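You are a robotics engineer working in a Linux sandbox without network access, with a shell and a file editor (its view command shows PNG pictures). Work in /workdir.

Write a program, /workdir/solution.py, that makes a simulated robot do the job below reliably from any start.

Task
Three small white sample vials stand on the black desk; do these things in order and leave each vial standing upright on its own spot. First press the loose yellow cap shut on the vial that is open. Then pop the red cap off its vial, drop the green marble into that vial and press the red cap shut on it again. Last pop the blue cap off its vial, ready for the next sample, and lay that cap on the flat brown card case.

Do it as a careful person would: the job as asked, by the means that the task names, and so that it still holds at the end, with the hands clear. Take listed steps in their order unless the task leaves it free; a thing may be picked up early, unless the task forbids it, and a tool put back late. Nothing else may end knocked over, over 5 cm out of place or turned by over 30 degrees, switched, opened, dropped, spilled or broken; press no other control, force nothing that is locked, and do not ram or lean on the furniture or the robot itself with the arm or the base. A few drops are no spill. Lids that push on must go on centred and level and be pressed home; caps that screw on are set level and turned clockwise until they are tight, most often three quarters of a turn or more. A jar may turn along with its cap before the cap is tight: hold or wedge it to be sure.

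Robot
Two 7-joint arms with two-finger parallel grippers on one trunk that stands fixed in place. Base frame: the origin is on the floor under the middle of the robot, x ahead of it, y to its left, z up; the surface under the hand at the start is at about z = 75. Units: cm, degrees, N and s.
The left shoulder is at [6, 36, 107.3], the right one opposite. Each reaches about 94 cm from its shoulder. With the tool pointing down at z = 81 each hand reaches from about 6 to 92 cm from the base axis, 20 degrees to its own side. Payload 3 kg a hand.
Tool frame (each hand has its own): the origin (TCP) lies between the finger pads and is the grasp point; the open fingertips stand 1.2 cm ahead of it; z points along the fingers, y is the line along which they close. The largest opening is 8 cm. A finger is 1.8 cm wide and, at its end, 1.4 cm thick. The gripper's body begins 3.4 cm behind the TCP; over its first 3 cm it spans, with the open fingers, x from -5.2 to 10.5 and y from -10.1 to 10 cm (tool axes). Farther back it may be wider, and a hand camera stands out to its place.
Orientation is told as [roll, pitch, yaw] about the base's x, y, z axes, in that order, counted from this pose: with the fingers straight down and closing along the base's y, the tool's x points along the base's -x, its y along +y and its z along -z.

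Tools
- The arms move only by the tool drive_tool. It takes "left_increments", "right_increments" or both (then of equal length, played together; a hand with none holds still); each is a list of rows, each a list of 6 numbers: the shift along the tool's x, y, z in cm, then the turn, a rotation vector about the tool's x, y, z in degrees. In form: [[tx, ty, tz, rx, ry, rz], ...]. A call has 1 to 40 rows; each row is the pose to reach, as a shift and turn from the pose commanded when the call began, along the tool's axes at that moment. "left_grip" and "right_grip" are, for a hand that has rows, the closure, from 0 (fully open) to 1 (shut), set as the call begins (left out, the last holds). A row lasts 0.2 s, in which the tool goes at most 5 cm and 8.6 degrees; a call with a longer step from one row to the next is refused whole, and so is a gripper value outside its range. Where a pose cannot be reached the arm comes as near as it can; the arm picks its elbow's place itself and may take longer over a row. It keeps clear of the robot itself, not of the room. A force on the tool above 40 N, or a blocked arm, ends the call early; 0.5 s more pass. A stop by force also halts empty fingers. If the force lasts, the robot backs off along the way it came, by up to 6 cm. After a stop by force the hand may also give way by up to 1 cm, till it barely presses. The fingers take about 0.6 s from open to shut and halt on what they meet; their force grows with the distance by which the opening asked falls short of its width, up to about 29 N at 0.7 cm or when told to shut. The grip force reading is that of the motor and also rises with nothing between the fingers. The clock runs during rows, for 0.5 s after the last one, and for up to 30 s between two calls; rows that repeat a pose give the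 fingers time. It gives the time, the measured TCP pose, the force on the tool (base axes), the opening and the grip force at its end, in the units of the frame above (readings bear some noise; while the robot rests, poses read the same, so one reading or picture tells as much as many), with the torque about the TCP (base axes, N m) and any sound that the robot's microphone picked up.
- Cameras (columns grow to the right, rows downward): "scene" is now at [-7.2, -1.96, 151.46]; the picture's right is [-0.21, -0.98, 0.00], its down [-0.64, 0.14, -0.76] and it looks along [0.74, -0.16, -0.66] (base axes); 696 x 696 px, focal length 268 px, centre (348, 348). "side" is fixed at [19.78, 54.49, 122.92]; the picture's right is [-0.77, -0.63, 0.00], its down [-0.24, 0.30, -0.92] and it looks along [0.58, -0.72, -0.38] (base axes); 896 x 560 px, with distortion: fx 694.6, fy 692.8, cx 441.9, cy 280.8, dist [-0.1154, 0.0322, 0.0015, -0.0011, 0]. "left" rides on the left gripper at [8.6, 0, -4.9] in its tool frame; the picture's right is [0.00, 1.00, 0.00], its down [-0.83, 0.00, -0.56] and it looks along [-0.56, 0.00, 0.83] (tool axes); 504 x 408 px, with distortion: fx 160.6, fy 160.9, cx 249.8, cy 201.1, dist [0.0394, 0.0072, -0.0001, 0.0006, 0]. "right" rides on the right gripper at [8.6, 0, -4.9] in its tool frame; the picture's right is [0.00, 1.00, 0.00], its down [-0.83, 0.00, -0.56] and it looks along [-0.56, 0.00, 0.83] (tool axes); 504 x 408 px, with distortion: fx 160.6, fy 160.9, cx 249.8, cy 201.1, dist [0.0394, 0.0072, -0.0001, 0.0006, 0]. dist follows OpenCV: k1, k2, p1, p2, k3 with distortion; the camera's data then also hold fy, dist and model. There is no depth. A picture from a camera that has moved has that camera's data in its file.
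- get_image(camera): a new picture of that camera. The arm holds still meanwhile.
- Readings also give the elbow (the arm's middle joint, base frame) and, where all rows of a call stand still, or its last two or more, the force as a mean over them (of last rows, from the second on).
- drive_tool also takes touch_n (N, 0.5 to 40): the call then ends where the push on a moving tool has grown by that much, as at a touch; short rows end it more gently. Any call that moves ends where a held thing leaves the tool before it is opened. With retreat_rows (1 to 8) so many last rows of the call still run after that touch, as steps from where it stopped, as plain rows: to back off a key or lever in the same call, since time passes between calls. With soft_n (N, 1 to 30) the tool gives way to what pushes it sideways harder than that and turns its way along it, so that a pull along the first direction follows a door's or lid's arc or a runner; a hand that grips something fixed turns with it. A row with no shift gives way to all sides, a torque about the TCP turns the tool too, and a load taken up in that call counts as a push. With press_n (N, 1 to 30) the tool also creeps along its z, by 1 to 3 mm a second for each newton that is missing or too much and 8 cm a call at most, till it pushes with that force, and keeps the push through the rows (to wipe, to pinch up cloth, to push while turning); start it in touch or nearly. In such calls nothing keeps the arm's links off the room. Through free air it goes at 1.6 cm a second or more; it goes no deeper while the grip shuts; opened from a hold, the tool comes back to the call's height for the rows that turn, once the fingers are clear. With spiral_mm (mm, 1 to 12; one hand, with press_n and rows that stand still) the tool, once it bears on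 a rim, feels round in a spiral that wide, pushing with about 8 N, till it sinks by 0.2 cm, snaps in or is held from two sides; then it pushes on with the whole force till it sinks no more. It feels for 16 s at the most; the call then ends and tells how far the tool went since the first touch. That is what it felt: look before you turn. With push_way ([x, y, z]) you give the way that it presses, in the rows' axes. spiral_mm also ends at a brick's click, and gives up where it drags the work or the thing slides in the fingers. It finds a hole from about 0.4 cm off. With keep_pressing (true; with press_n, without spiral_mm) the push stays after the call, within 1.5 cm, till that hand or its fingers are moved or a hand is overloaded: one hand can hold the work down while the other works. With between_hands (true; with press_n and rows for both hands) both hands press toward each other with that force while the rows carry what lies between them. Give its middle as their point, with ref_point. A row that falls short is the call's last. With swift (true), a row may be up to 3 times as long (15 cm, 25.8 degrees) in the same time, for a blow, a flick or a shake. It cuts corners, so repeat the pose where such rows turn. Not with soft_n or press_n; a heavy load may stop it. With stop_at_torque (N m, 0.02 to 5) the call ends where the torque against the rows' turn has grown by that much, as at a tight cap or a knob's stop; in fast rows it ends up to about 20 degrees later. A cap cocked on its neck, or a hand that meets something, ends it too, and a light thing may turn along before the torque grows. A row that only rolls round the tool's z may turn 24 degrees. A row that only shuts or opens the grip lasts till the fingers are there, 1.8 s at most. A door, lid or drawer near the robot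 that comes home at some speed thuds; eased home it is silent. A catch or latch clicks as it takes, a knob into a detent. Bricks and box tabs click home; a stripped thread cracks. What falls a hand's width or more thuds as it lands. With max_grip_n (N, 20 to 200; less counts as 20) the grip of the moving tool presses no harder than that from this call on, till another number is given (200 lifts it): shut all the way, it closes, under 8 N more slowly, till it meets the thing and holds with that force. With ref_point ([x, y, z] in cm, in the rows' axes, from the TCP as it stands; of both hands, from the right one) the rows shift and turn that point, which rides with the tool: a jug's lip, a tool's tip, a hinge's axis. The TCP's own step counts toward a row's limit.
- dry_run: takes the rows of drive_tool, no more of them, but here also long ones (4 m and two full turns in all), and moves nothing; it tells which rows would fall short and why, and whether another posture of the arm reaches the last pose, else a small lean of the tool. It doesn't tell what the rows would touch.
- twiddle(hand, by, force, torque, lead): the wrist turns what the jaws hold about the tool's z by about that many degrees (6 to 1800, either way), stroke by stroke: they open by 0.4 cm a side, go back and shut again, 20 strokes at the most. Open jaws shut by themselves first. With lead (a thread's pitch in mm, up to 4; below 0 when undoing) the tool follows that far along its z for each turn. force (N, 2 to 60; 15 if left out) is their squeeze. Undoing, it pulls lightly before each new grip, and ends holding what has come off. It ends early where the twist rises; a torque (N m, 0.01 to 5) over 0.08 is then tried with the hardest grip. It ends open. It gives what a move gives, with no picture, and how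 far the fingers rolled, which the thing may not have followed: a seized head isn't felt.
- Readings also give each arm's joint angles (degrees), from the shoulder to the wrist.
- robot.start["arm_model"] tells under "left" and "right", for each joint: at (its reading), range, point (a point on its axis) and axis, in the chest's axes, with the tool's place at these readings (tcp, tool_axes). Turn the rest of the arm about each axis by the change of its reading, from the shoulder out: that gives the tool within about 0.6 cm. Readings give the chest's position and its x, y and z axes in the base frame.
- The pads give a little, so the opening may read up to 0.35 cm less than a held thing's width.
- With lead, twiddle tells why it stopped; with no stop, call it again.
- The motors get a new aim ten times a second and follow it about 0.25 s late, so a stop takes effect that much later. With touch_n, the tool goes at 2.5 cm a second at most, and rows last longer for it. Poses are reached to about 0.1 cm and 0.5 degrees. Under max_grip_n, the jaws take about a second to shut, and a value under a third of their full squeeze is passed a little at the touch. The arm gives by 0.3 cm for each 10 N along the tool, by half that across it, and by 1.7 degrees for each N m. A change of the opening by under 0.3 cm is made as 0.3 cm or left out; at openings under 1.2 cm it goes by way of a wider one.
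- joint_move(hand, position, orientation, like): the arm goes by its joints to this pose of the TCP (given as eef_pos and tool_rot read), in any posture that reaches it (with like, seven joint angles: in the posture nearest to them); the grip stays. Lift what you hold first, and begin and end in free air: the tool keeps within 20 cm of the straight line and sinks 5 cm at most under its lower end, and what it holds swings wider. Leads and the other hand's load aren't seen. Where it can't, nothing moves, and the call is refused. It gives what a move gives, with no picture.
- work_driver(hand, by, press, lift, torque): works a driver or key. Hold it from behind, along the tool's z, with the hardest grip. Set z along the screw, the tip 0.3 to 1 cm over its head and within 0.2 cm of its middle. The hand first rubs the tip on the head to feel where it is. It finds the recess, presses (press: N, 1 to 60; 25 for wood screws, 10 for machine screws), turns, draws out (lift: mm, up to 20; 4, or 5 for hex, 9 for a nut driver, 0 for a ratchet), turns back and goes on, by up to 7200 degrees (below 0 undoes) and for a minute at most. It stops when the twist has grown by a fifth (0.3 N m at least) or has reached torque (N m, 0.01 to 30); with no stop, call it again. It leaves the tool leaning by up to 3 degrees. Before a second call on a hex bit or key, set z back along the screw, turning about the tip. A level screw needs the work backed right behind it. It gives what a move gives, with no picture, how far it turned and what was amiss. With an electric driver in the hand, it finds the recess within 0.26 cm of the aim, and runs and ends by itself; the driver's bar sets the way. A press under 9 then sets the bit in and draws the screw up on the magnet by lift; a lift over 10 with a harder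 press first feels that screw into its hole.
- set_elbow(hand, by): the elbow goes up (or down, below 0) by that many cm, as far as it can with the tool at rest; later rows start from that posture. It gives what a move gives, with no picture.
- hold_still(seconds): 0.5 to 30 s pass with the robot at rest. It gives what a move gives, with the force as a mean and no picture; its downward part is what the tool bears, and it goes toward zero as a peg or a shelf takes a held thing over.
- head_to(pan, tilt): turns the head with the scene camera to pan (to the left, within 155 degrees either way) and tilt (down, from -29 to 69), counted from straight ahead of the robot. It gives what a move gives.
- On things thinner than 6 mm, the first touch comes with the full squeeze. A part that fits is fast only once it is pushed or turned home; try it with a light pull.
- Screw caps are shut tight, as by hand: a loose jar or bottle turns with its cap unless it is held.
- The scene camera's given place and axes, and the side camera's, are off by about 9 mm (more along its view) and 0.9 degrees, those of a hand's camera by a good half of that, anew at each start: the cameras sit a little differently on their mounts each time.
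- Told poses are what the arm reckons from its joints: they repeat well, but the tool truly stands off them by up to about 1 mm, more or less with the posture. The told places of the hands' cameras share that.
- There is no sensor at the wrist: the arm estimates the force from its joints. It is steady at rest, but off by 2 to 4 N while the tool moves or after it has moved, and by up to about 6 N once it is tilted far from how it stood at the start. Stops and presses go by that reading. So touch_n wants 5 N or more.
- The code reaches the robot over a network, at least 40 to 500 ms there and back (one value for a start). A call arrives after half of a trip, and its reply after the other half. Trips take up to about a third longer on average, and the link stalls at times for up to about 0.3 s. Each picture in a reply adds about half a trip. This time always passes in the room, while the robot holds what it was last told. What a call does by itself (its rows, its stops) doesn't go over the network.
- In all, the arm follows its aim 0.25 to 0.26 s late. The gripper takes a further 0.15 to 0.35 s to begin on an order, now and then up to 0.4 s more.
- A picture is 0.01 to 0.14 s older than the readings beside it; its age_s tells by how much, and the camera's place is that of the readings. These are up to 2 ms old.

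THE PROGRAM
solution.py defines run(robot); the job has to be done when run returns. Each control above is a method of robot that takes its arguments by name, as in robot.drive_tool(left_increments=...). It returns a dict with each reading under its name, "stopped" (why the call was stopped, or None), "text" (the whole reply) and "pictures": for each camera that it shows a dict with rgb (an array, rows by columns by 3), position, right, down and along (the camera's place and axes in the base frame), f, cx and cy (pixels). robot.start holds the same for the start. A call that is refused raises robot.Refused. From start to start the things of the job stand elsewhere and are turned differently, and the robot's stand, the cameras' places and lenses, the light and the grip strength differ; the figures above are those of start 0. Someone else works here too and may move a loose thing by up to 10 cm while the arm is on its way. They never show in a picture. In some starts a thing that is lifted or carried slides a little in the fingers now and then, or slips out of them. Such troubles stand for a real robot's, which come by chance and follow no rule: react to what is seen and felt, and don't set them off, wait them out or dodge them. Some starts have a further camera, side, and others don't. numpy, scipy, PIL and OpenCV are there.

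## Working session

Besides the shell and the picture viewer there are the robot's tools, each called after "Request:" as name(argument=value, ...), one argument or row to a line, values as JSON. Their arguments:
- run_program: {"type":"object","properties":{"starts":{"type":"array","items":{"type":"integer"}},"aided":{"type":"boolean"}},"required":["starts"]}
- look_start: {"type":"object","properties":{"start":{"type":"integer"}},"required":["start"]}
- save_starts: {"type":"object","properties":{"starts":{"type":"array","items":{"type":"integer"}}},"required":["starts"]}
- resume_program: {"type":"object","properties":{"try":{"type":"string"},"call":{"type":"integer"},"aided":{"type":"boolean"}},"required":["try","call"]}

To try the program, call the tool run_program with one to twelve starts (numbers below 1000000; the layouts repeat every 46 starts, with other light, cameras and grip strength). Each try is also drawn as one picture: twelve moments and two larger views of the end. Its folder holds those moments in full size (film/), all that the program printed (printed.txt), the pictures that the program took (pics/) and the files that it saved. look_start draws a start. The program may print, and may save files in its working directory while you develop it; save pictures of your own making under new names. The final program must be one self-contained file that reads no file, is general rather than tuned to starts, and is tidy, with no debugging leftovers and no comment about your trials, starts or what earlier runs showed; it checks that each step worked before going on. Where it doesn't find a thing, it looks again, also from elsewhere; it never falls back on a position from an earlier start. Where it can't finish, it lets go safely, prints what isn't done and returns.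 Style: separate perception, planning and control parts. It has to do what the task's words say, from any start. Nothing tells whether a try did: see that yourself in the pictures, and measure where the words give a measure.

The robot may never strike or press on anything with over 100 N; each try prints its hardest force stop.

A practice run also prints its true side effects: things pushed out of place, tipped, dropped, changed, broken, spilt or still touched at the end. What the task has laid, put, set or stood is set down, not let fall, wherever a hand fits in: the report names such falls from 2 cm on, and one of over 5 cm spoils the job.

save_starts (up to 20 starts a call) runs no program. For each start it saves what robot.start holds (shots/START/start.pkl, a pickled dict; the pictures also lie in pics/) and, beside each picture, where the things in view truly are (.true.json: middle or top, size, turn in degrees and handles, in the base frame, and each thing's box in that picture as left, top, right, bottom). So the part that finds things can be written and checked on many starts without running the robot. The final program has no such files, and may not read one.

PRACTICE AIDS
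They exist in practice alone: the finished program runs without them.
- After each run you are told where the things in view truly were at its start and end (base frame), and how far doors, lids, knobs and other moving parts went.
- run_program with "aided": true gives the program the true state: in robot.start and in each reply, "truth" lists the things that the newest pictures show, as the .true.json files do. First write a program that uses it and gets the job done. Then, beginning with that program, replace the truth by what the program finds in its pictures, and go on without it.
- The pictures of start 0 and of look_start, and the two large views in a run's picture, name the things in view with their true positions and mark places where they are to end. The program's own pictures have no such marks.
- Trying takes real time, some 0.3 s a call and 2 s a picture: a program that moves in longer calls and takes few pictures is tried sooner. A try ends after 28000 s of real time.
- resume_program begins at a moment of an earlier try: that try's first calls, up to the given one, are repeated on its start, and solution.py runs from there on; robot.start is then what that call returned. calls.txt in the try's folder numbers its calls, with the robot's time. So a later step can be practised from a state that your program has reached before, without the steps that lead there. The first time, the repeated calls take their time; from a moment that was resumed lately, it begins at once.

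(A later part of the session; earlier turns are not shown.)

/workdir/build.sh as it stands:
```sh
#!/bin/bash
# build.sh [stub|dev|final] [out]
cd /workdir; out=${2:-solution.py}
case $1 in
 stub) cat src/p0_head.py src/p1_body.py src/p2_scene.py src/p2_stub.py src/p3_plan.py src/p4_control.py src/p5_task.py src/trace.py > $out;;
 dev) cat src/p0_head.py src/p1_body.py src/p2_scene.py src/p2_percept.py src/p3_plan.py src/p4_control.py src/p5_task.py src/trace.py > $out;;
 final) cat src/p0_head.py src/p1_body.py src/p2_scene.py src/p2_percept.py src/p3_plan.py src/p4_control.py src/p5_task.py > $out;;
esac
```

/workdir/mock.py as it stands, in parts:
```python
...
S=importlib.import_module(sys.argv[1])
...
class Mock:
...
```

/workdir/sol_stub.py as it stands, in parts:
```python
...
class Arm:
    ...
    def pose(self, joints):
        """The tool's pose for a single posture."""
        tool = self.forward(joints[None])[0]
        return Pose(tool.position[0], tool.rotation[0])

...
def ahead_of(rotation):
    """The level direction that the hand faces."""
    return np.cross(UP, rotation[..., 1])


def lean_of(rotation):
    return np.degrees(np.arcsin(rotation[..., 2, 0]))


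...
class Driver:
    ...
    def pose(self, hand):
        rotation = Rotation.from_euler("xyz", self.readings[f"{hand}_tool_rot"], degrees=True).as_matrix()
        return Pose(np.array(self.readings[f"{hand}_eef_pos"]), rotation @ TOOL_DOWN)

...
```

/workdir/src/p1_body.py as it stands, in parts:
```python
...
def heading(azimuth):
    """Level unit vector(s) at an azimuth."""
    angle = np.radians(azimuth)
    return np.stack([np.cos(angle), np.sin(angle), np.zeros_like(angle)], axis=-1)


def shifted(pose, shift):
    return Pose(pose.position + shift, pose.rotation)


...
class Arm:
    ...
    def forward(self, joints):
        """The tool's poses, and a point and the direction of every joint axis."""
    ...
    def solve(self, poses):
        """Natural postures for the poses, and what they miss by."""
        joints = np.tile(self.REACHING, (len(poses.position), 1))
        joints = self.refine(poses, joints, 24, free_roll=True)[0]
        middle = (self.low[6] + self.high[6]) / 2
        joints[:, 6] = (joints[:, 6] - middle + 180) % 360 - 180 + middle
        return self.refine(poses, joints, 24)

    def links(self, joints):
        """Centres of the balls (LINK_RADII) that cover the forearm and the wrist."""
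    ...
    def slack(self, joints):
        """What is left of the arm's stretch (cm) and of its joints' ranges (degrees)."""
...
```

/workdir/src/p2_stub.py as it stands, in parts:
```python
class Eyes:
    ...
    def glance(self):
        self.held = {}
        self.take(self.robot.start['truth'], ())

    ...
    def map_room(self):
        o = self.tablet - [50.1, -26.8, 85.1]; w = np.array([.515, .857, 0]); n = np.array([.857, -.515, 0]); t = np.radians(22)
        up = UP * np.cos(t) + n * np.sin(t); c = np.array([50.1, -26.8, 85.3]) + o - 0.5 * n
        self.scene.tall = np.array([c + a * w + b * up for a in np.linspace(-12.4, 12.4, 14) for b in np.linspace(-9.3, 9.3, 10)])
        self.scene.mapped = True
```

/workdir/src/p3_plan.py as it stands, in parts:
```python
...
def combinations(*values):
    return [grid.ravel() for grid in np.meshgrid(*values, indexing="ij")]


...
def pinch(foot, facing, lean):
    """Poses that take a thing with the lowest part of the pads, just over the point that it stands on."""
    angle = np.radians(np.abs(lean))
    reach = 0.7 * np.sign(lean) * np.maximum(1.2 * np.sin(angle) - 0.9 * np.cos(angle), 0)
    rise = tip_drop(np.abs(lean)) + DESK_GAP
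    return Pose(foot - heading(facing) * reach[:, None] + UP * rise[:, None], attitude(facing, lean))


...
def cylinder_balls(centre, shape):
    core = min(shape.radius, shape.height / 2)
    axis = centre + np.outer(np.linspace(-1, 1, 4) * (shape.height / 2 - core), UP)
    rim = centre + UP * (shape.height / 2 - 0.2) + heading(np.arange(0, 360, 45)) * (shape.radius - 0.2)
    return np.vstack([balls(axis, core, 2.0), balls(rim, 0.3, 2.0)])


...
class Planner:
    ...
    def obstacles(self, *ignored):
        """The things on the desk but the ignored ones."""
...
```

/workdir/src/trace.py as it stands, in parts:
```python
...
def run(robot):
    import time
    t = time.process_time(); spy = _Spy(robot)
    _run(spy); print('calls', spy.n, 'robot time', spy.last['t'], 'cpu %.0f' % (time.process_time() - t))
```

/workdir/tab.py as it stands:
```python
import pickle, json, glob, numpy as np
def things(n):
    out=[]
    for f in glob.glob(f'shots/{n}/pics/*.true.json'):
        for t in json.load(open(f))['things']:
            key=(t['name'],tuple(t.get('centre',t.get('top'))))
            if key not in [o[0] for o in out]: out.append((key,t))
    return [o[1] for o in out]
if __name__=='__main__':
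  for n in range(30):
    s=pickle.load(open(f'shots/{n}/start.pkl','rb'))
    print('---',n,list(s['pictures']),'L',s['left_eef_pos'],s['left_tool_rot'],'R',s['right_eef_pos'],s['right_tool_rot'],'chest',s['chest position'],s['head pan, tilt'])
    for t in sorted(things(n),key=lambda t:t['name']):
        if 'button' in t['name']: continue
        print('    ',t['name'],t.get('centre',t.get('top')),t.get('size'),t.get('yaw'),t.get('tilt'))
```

```bash
cd /workdir; python - <<'E'
from tab import things
for t in things(0):
    if 'vial' not in t['name']: print(t)
E
cat >> src/trace.py <<'E'
def _describe(st):
    a = ahead_of(st.pose.rotation)
    return f"{st.hand[0]}({np.degrees(np.arctan2(a[1], a[0])):.0f},{lean_of(st.pose.rotation):.0f})"
PLANS = []
def _wrap(name):
    f = getattr(Planner, name)
    def g(self, *a, **k):
        r = f(self, *a, **k)
        PLANS.append(name + ' ' + ' '.join(_describe(x) for x in ([r] if isinstance(r, Stance) else r) if isinstance(x, Stance)))
        return r
    setattr(Planner, name, g)
for _n in ('pick', 'put', 'pop'): _wrap(_n)
E
sed -i "s/    _run(spy); print('calls'/    PLANS.clear(); _run(spy); print('; '.join(PLANS)); print('calls'/" src/trace.py
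./build.sh stub sol_stub.py; (python mock.py sol_stub 0 1 3 4 8 9 10 > /tmp/m1 2>&1 &  python mock.py sol_stub 12 13 14 19 24 27 28 > /tmp/m2 2>&1; wait); cat /tmp/m1 /tmp/m2
```

```text
{'name': 'marble', 'centre': [89.2, 16.4, 75.8], 'size': [1.6, 1.6, 1.6], 'yaw': 146.0, 'tilt': 0, 'foot_top_z': [75.0, 76.6], 'box': [197, 395, 210, 408]}
{'name': 'sample', 'top': [75.0, 9.9, 75.4], 'size': [1.4, 1.4], 'yaw': -135.0}
{'name': 'card case', 'centre': [86.1, -0.8, 75.6], 'size': [6.5, 9.0, 1.2], 'yaw': -106.0, 'tilt': 0, 'foot_top_z': [75.0, 76.2], 'box': [287, 338, 357, 383]}
{'name': 'tablet wake button', 'centre': [49.2, -34.4, 94.9], 'handles': [[49.2, -34.4, 95.2]], 'moves': 'slides', 'axis': [-0.29, 0.18, -0.94], 'now': -0.0, 'shut_open': [0.0, 0.3], 'box': [682, 218, 692, 223]}
{'name': 'tablet', 'centre': [50.1, -26.8, 85.1], 'size': [26.8, 14.0, 20.2], 'yaw': -121.0, 'tilt': 0, 'foot_top_z': [75.0, 95.2], 'box': [551, 216, 742, 408]}
{'name': 'monitor', 'centre': [88.7, -21.6, 98.2], 'size': [66.0, 17.0, 46.5], 'yaw': -137.0, 'tilt': 0, 'foot_top_z': [75.0, 121.5], 'box': [154, 10, 632, 335]}
{'name': 'skate helmet', 'centre': [89.4, 40.0, 81.7], 'size': [21.2, 24.4, 13.5], 'yaw': -135.0, 'tilt': 0, 'foot_top_z': [75.0, 88.5], 'box': [-25, 364, 120, 576]}
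{'name': 'monitor power button', 'centre': [78.0, -23.4, 76.5], 'handles': [[78.0, -23.4, 76.7]], 'moves': 'slides', 'axis': [0.0, 0.0, -1.0], 'now': -0.0, 'shut_open': [0.0, 0.3], 'box': [460, 312, 471, 318]}
--- 0 marble [89.2 16.4 75.8] card [86.1 -0.8 75.6]
The job is done.
pick r(-40,33); put r(-80,33); pop l(-95,58) r(75,64); put r(110,44); pick l(20,47); put l(20,47); pick l(-110,12); put l(-110,12); pop l(-45,58) r(120,64); put r(-10,52); put r(-10,52)
calls 262 robot time 321.9 cpu 20
    {'tablet': (1.9, 'r', 'open_vial/set_down'), 'helmet': (-2.3, 'l', 'open_vial'), 'monitor': (2.0, 'r', 'drop_marble/park/go')} []
--- 1 marble [70.8  0.9 75.8] card [77.6 -4.3 75.6]
The job is done.
pick r(-100,33); put r(-100,33); pop l(-95,58) r(75,64); put r(130,44); pick r(130,33); put r(70,33); pick l(-10,12); put l(10,12); pop l(-45,58) r(120,64); put r(20,48); put r(20,48)
calls 249 robot time 305.3 cpu 21
    {'tablet': (2.4, 'r', 'open_vial/set_down/go'), 'helmet': (-2.3, 'l', 'open_vial'), 'monitor': (-4.2, 'r', 'open_vial/set_down/go')} []
--- 3 marble [89.8  6.8 75.8] card [78.9  0.3 75.6]
The job is done.
pick r(-100,33); put r(-100,33); pop l(-95,58) r(75,64); put r(130,44); pick l(-10,41); put l(20,41); pick l(-10,12); put l(10,12); pop l(-45,58) r(120,64); put r(50,48); put r(50,48)
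calls 258 robot time 316.8 cpu 21
    {'tablet': (4.3, 'r', 'open_vial/go'), 'helmet': (-2.3, 'l', 'open_vial'), 'monitor': (-4.2, 'r', 'open_vial/set_down/go')} []
--- 4 marble [81.   7.7 75.8] card [78.3 -5.9 75.6]
Setback: no way to put the red cap down.
Setback: no way to put the red cap down.
Setback: no way to put the red cap down.
Setback: no way to put the red cap down.
Setback: no free way for the left hand.
The job is done.
pick r(-110,24); put r(-100,24); pop l(-85,58) r(85,64); pick l(0,24); put l(0,24); pick l(-60,33); put r(-80,48); pick r(-80,47); put r(0,47); pop l(-45,58) r(120,64); put r(20,48); put r(20,48)
calls 259 robot time 319.2 cpu 26
    {'tablet': (2.0, 'r', 'close_vial/go'), 'helmet': (-0.2, 'l', 'open_vial'), 'monitor': (2.8, 'r', 'open_vial/go')} []
--- 8 marble [84.9 15.8 75.8] card [ 67.5 -19.5  75.6]
The job is done.
pick r(-110,24); put r(-100,24); pop l(-95,58) r(75,64); put r(40,44); pick l(20,41); put l(20,41); pick r(-20,24); put r(-10,24); pop l(-45,58) r(120,64); put r(-90,48); put r(-90,48)
calls 259 robot time 321.4 cpu 22
    {'tablet': (1.9, 'r', 'open_vial/set_down/go'), 'helmet': (-2.3, 'l', 'open_vial'), 'monitor': (2.8, 'r', 'open_vial/set_down/go')} []
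--- 9 marble [77.6 18.7 75.8] card [81.9  6.5 75.6]
The job is done.
pick l(-100,33); put l(-100,33); pop l(-85,58) r(85,64); put r(120,48); pick l(50,41); put l(60,41); pick r(130,24); put r(120,24); pop l(-45,58) r(120,64); put r(50,48); put r(50,48)
calls 252 robot time 306.7 cpu 19
    {'tablet': (4.6, 'r', 'open_vial/set_down'), 'helmet': (-0.2, 'l', 'open_vial'), 'monitor': (-0.4, 'r', 'drop_marble/park/go')} []
--- 10 marble [89.4  9.1 75.8] card [80.8  6.  75.6]
The job is done.
pick l(-100,33); put l(-100,33); pop l(-95,58) r(75,64); put r(110,44); pick l(-10,33); put l(40,33); pick l(140,12); put l(120,12); pop l(-45,58) r(120,64); put r(40,52); put r(40,52)
calls 255 robot time 314.3 cpu 20
    {'tablet': (3.1, 'r', 'open_vial/set_down/go'), 'helmet': (-2.3, 'l', 'open_vial'), 'monitor': (0.1, 'r', 'drop_marble/park/go')} []
--- 12 marble [91.4 11.3 75.8] card [77.8 10.6 75.6]
The job is done.
pick r(-100,33); put r(-100,33); pop l(-70,58) r(100,64); put r(110,52); pick l(0,47); put l(20,47); pick l(50,24); put l(60,24); pop l(-45,58) r(120,64); put r(60,48); put r(60,48)
calls 251 robot time 305.2 cpu 20
    {'tablet': (4.1, 'r', 'survey/go'), 'helmet': (-0.0, 'l', 'drop_marble/go'), 'monitor': (-2.0, 'r', 'drop_marble/park/go')} []
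--- 13 marble [88.  -0.9 75.8] card [75.9 -2.8 75.6]
Setback: no way to take the marble to its place.
Setback: no way to take the marble to its place.
Setback: no way to take the marble to its place.
Setback: no way to take the marble to its place.
Setback: no way to take the marble to its place.
Setback: no way to take the marble to its place.
Not done: drop the marble into the red cap's vial; press the red cap shut; pop the blue cap off; lay the blue cap on the card case; take the hands clear.
pick r(-100,33); put r(-100,33); pop l(-95,58) r(75,64); put r(100,44)
calls 131 robot time 164.6 cpu 15
    {'tablet': (5.2, 'r', 'close_vial'), 'helmet': (-2.3, 'l', 'open_vial'), 'monitor': (2.9, 'r', 'park/go')} []
--- 14 marble [83.1 -3.2 75.8] card [79.2  5.1 75.6]
The job is done.
pick r(-100,33); put r(-110,33); pop l(-60,58) r(100,64); put r(120,52); pick r(-10,33); put r(-10,33); pick r(140,12); put r(130,12); pop l(-50,58) r(120,64); put r(70,48); put r(70,48)
calls 242 robot time 292.4 cpu 20
    {'tablet': (4.9, 'r', 'open_vial'), 'helmet': (6.8, 'l', 'open_vial'), 'monitor': (-1.7, 'r', 'open_vial/set_down/go')} []
--- 19 marble [79.2 -9.  75.8] card [91.4 10.3 75.6]
Setback: no way to take the blue cap to its place.
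Setback: no way to take the blue cap to its place.
Setback: no way to take the blue cap to its place.
Setback: no way to take the blue cap to its place.
Setback: no way to take the blue cap to its place.
Setback: no way to take the blue cap to its place.
Not done: lay the blue cap on the card case; take the hands clear.
pick r(-100,33); put r(-100,33); pop l(-95,58) r(75,64); put r(80,48); pick r(-40,41); put r(-20,41); pick l(20,24); put l(30,24); pop l(-45,58) r(120,64); put r(110,48)
calls 251 robot time 307.8 cpu 24
    {'tablet': (4.0, 'r', 'open_vial/go'), 'helmet': (-2.3, 'l', 'open_vial'), 'monitor': (-0.0, 'r', 'park/go')} []
--- 24 marble [78.3  5.1 75.8] card [88.8 10.7 75.6]
The job is done.
pick r(-100,33); put r(-100,33); pop l(-95,58) r(75,64); put r(40,44); pick l(30,12); put l(40,12); pick r(40,41); put r(50,41); pop l(-45,58) r(120,64); put r(110,52); pick l(50,12); put l(-30,12)
calls 284 robot time 345.4 cpu 22
    {'tablet': (3.3, 'r', 'drop_marble/park/go'), 'helmet': (-2.3, 'l', 'open_vial'), 'monitor': (-1.1, 'r', 'lay_on_card/park/go')} []
--- 27 marble [74.5 20.1 75.8] card [82.   3.3 75.6]
The job is done.
pick l(-100,33); put l(-100,33); pop l(-50,58) r(95,58); put r(110,44); pick l(-130,0); put l(-140,0); pick l(140,12); put l(110,12); pop l(-45,58) r(120,64); put r(-10,48); put r(-10,48)
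calls 253 robot time 310.1 cpu 20
    {'tablet': (1.9, 'r', 'open_vial/set_down'), 'helmet': (9.2, 'l', 'drop_marble/go'), 'monitor': (0.0, 'r', 'drop_marble/park/go')} []
--- 28 marble [88.7 12.7 75.8] card [86.   1.  75.6]
The job is done.
pick r(-40,33); put r(-80,33); pop l(-95,58) r(75,64); put r(90,44); pick l(10,41); put l(10,41); pick l(-180,-12); put l(-170,-12); pop l(-45,58) r(120,64); put r(50,48); put r(50,48)
calls 258 robot time 315.7 cpu 19
    {'tablet': (-0.1, 'r', 'open_vial/set_down/go'), 'helmet': (-2.3, 'l', 'open_vial'), 'monitor': (2.8, 'r', 'open_vial/go')} []
```

```bash
cd /workdir; cat > t_far.py <<'E'
import sys; sys.argv=['x','sol_stub']+sys.argv[1:]
from mock import *
np.set_printoptions(suppress=True,precision=2,linewidth=200)
def setup(n,rng=None):
    m=Mock(n,rng); j=S.Job(m); j.eyes.glance(); j.eyes.map_room(); return m,j
if __name__=='__main__':
    m,j=setup(18); a=j.planner.arms['left']
    q=np.array([[14.5,87.4,5.5,38.7,-13.1,6.9,-173.0],[14.4,81.0,4.5,47.3,-13.3,5.0,-171.8]]); L=a.links(q); print(a.forward(q)[0].position,a.slack(q))
    B=S.cylinder_balls(np.array([71.5,6.3,79.45]),S.SHAPES['cap'])
    print((np.linalg.norm(L[:,:,None]-B[:,:3],axis=-1)-B[:,3]).min(2)-a.LINK_RADII); print(L[0])
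    for n in (13,18,3,12):
        m,j=setup(n); P=j.planner; sc=j.scene; sc.places.pop('red cap'); sc.places['yellow cap']=sc.places['yellow vial']+[0,0,2.45]
        ob=P.obstacles('marble'); tall=np.arange(len(ob))<len(sc.tall)
        for h in S.HANDS:
            a=P.arms[h]; f,l,b=S.combinations(np.arange(-70,70,2.5),np.arange(26,56,1.5),[0,0.3]); G=S.pinch(sc.places['marble']-[0,0,.8],f,l); G=S.shifted(G,-S.heading(f)*b[:,None])
            q,miss=a.solve(G); ok=miss<0.1; L=a.links(q); g=(np.linalg.norm(L[:,:,None]-ob[:,:3],axis=-1)-ob[:,3]-a.LINK_RADII[:,None]).min(1)
            st=a.slack(q)[0]; gs,gt=g[:,~tall].min(1),g[:,tall].min(1)
            score=np.where(ok,np.minimum(np.minimum(gs,gt),3*st),-9)
            for i in np.argsort(-score)[:3]:
                if ok[i]: print(n,h,f[i],l[i],b[i],'small %.2f tall %.2f stretch %.2f'%(gs[i],gt[i],st[i]),q[i].round())
E
python t_far.py
```

```text
[[90.84  9.18 77.02]
 [90.69  9.21 79.08]] (array([0.39, 1.14]), array([11.6, 18. ]))
[[ 4.98  0.19 10.41 16.83 22.24 29.89 37.89  8.72 11.09  6.41]
 [ 6.34  2.06 12.09 18.5  23.88 31.52 39.26 10.53 13.03  8.09]]
[[ 71.04  16.63  84.65]
 [ 67.99   9.26  83.93]
 [ 60.71  10.69  89.12]
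 [ 56.86  16.19  93.58]
 [ 54.16  22.35  97.55]
 [ 48.02  24.44 102.24]
 [ 36.72  27.24 100.53]
 [ 76.37  13.8   91.07]
 [ 73.57  14.69  93.78]
 [ 73.7   15.22  87.86]]
13 left -12.5 51.5 0.3 small -2.30 tall 18.05 stretch -0.00 [  30.   96.  -22.   27.   -3.   10. -148.]
13 right 25.0 47.0 0.3 small 1.64 tall 1.54 stretch 0.37 [  28.   88.   -8.   38.   27.    8. -199.]
13 right 25.0 45.5 0.3 small 1.80 tall 1.41 stretch 0.36 [  28.   87.   -8.   38.   24.   10. -196.]
13 right 25.0 48.5 0.3 small 1.29 tall 1.65 stretch 0.35 [  28.   88.   -8.   38.   29.    6. -201.]
18 left -22.5 50.0 0.3 small 2.49 tall 24.02 stretch 0.39 [  18.   88.    3.   39.   21.    4. -206.]
18 left -15.0 45.5 0.3 small 1.26 tall 23.40 stretch 0.37 [  23.   88.  -11.   38.   17.    9. -183.]
18 left -22.5 48.5 0.3 small 2.93 tall 24.08 stretch 0.36 [  19.   88.   -0.   38.   24.    6. -206.]
3 left -27.5 47.0 0.3 small 3.06 tall 23.00 stretch 0.89 [  15.   84.   10.   45.   11.    5. -206.]
3 left -25.0 47.0 0.3 small 2.57 tall 22.23 stretch 0.82 [  19.   84.    3.   44.   20.    5. -206.]
3 left -25.0 48.5 0.3 small 2.29 tall 22.20 stretch 0.87 [  18.   85.    6.   45.   17.    3. -206.]
12 left -22.5 48.5 0.3 small 3.00 tall 26.11 stretch 0.75 [  14.   85.    7.   43.   16.    4. -206.]
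12 left -22.5 47.0 0.3 small 3.44 tall 26.15 stretch 0.70 [  16.   85.    4.   43.   19.    6. -206.]
12 left -20.0 50.0 0.3 small 2.44 tall 25.32 stretch 0.68 [  17.   86.    2.   43.   23.    2. -206.]
```

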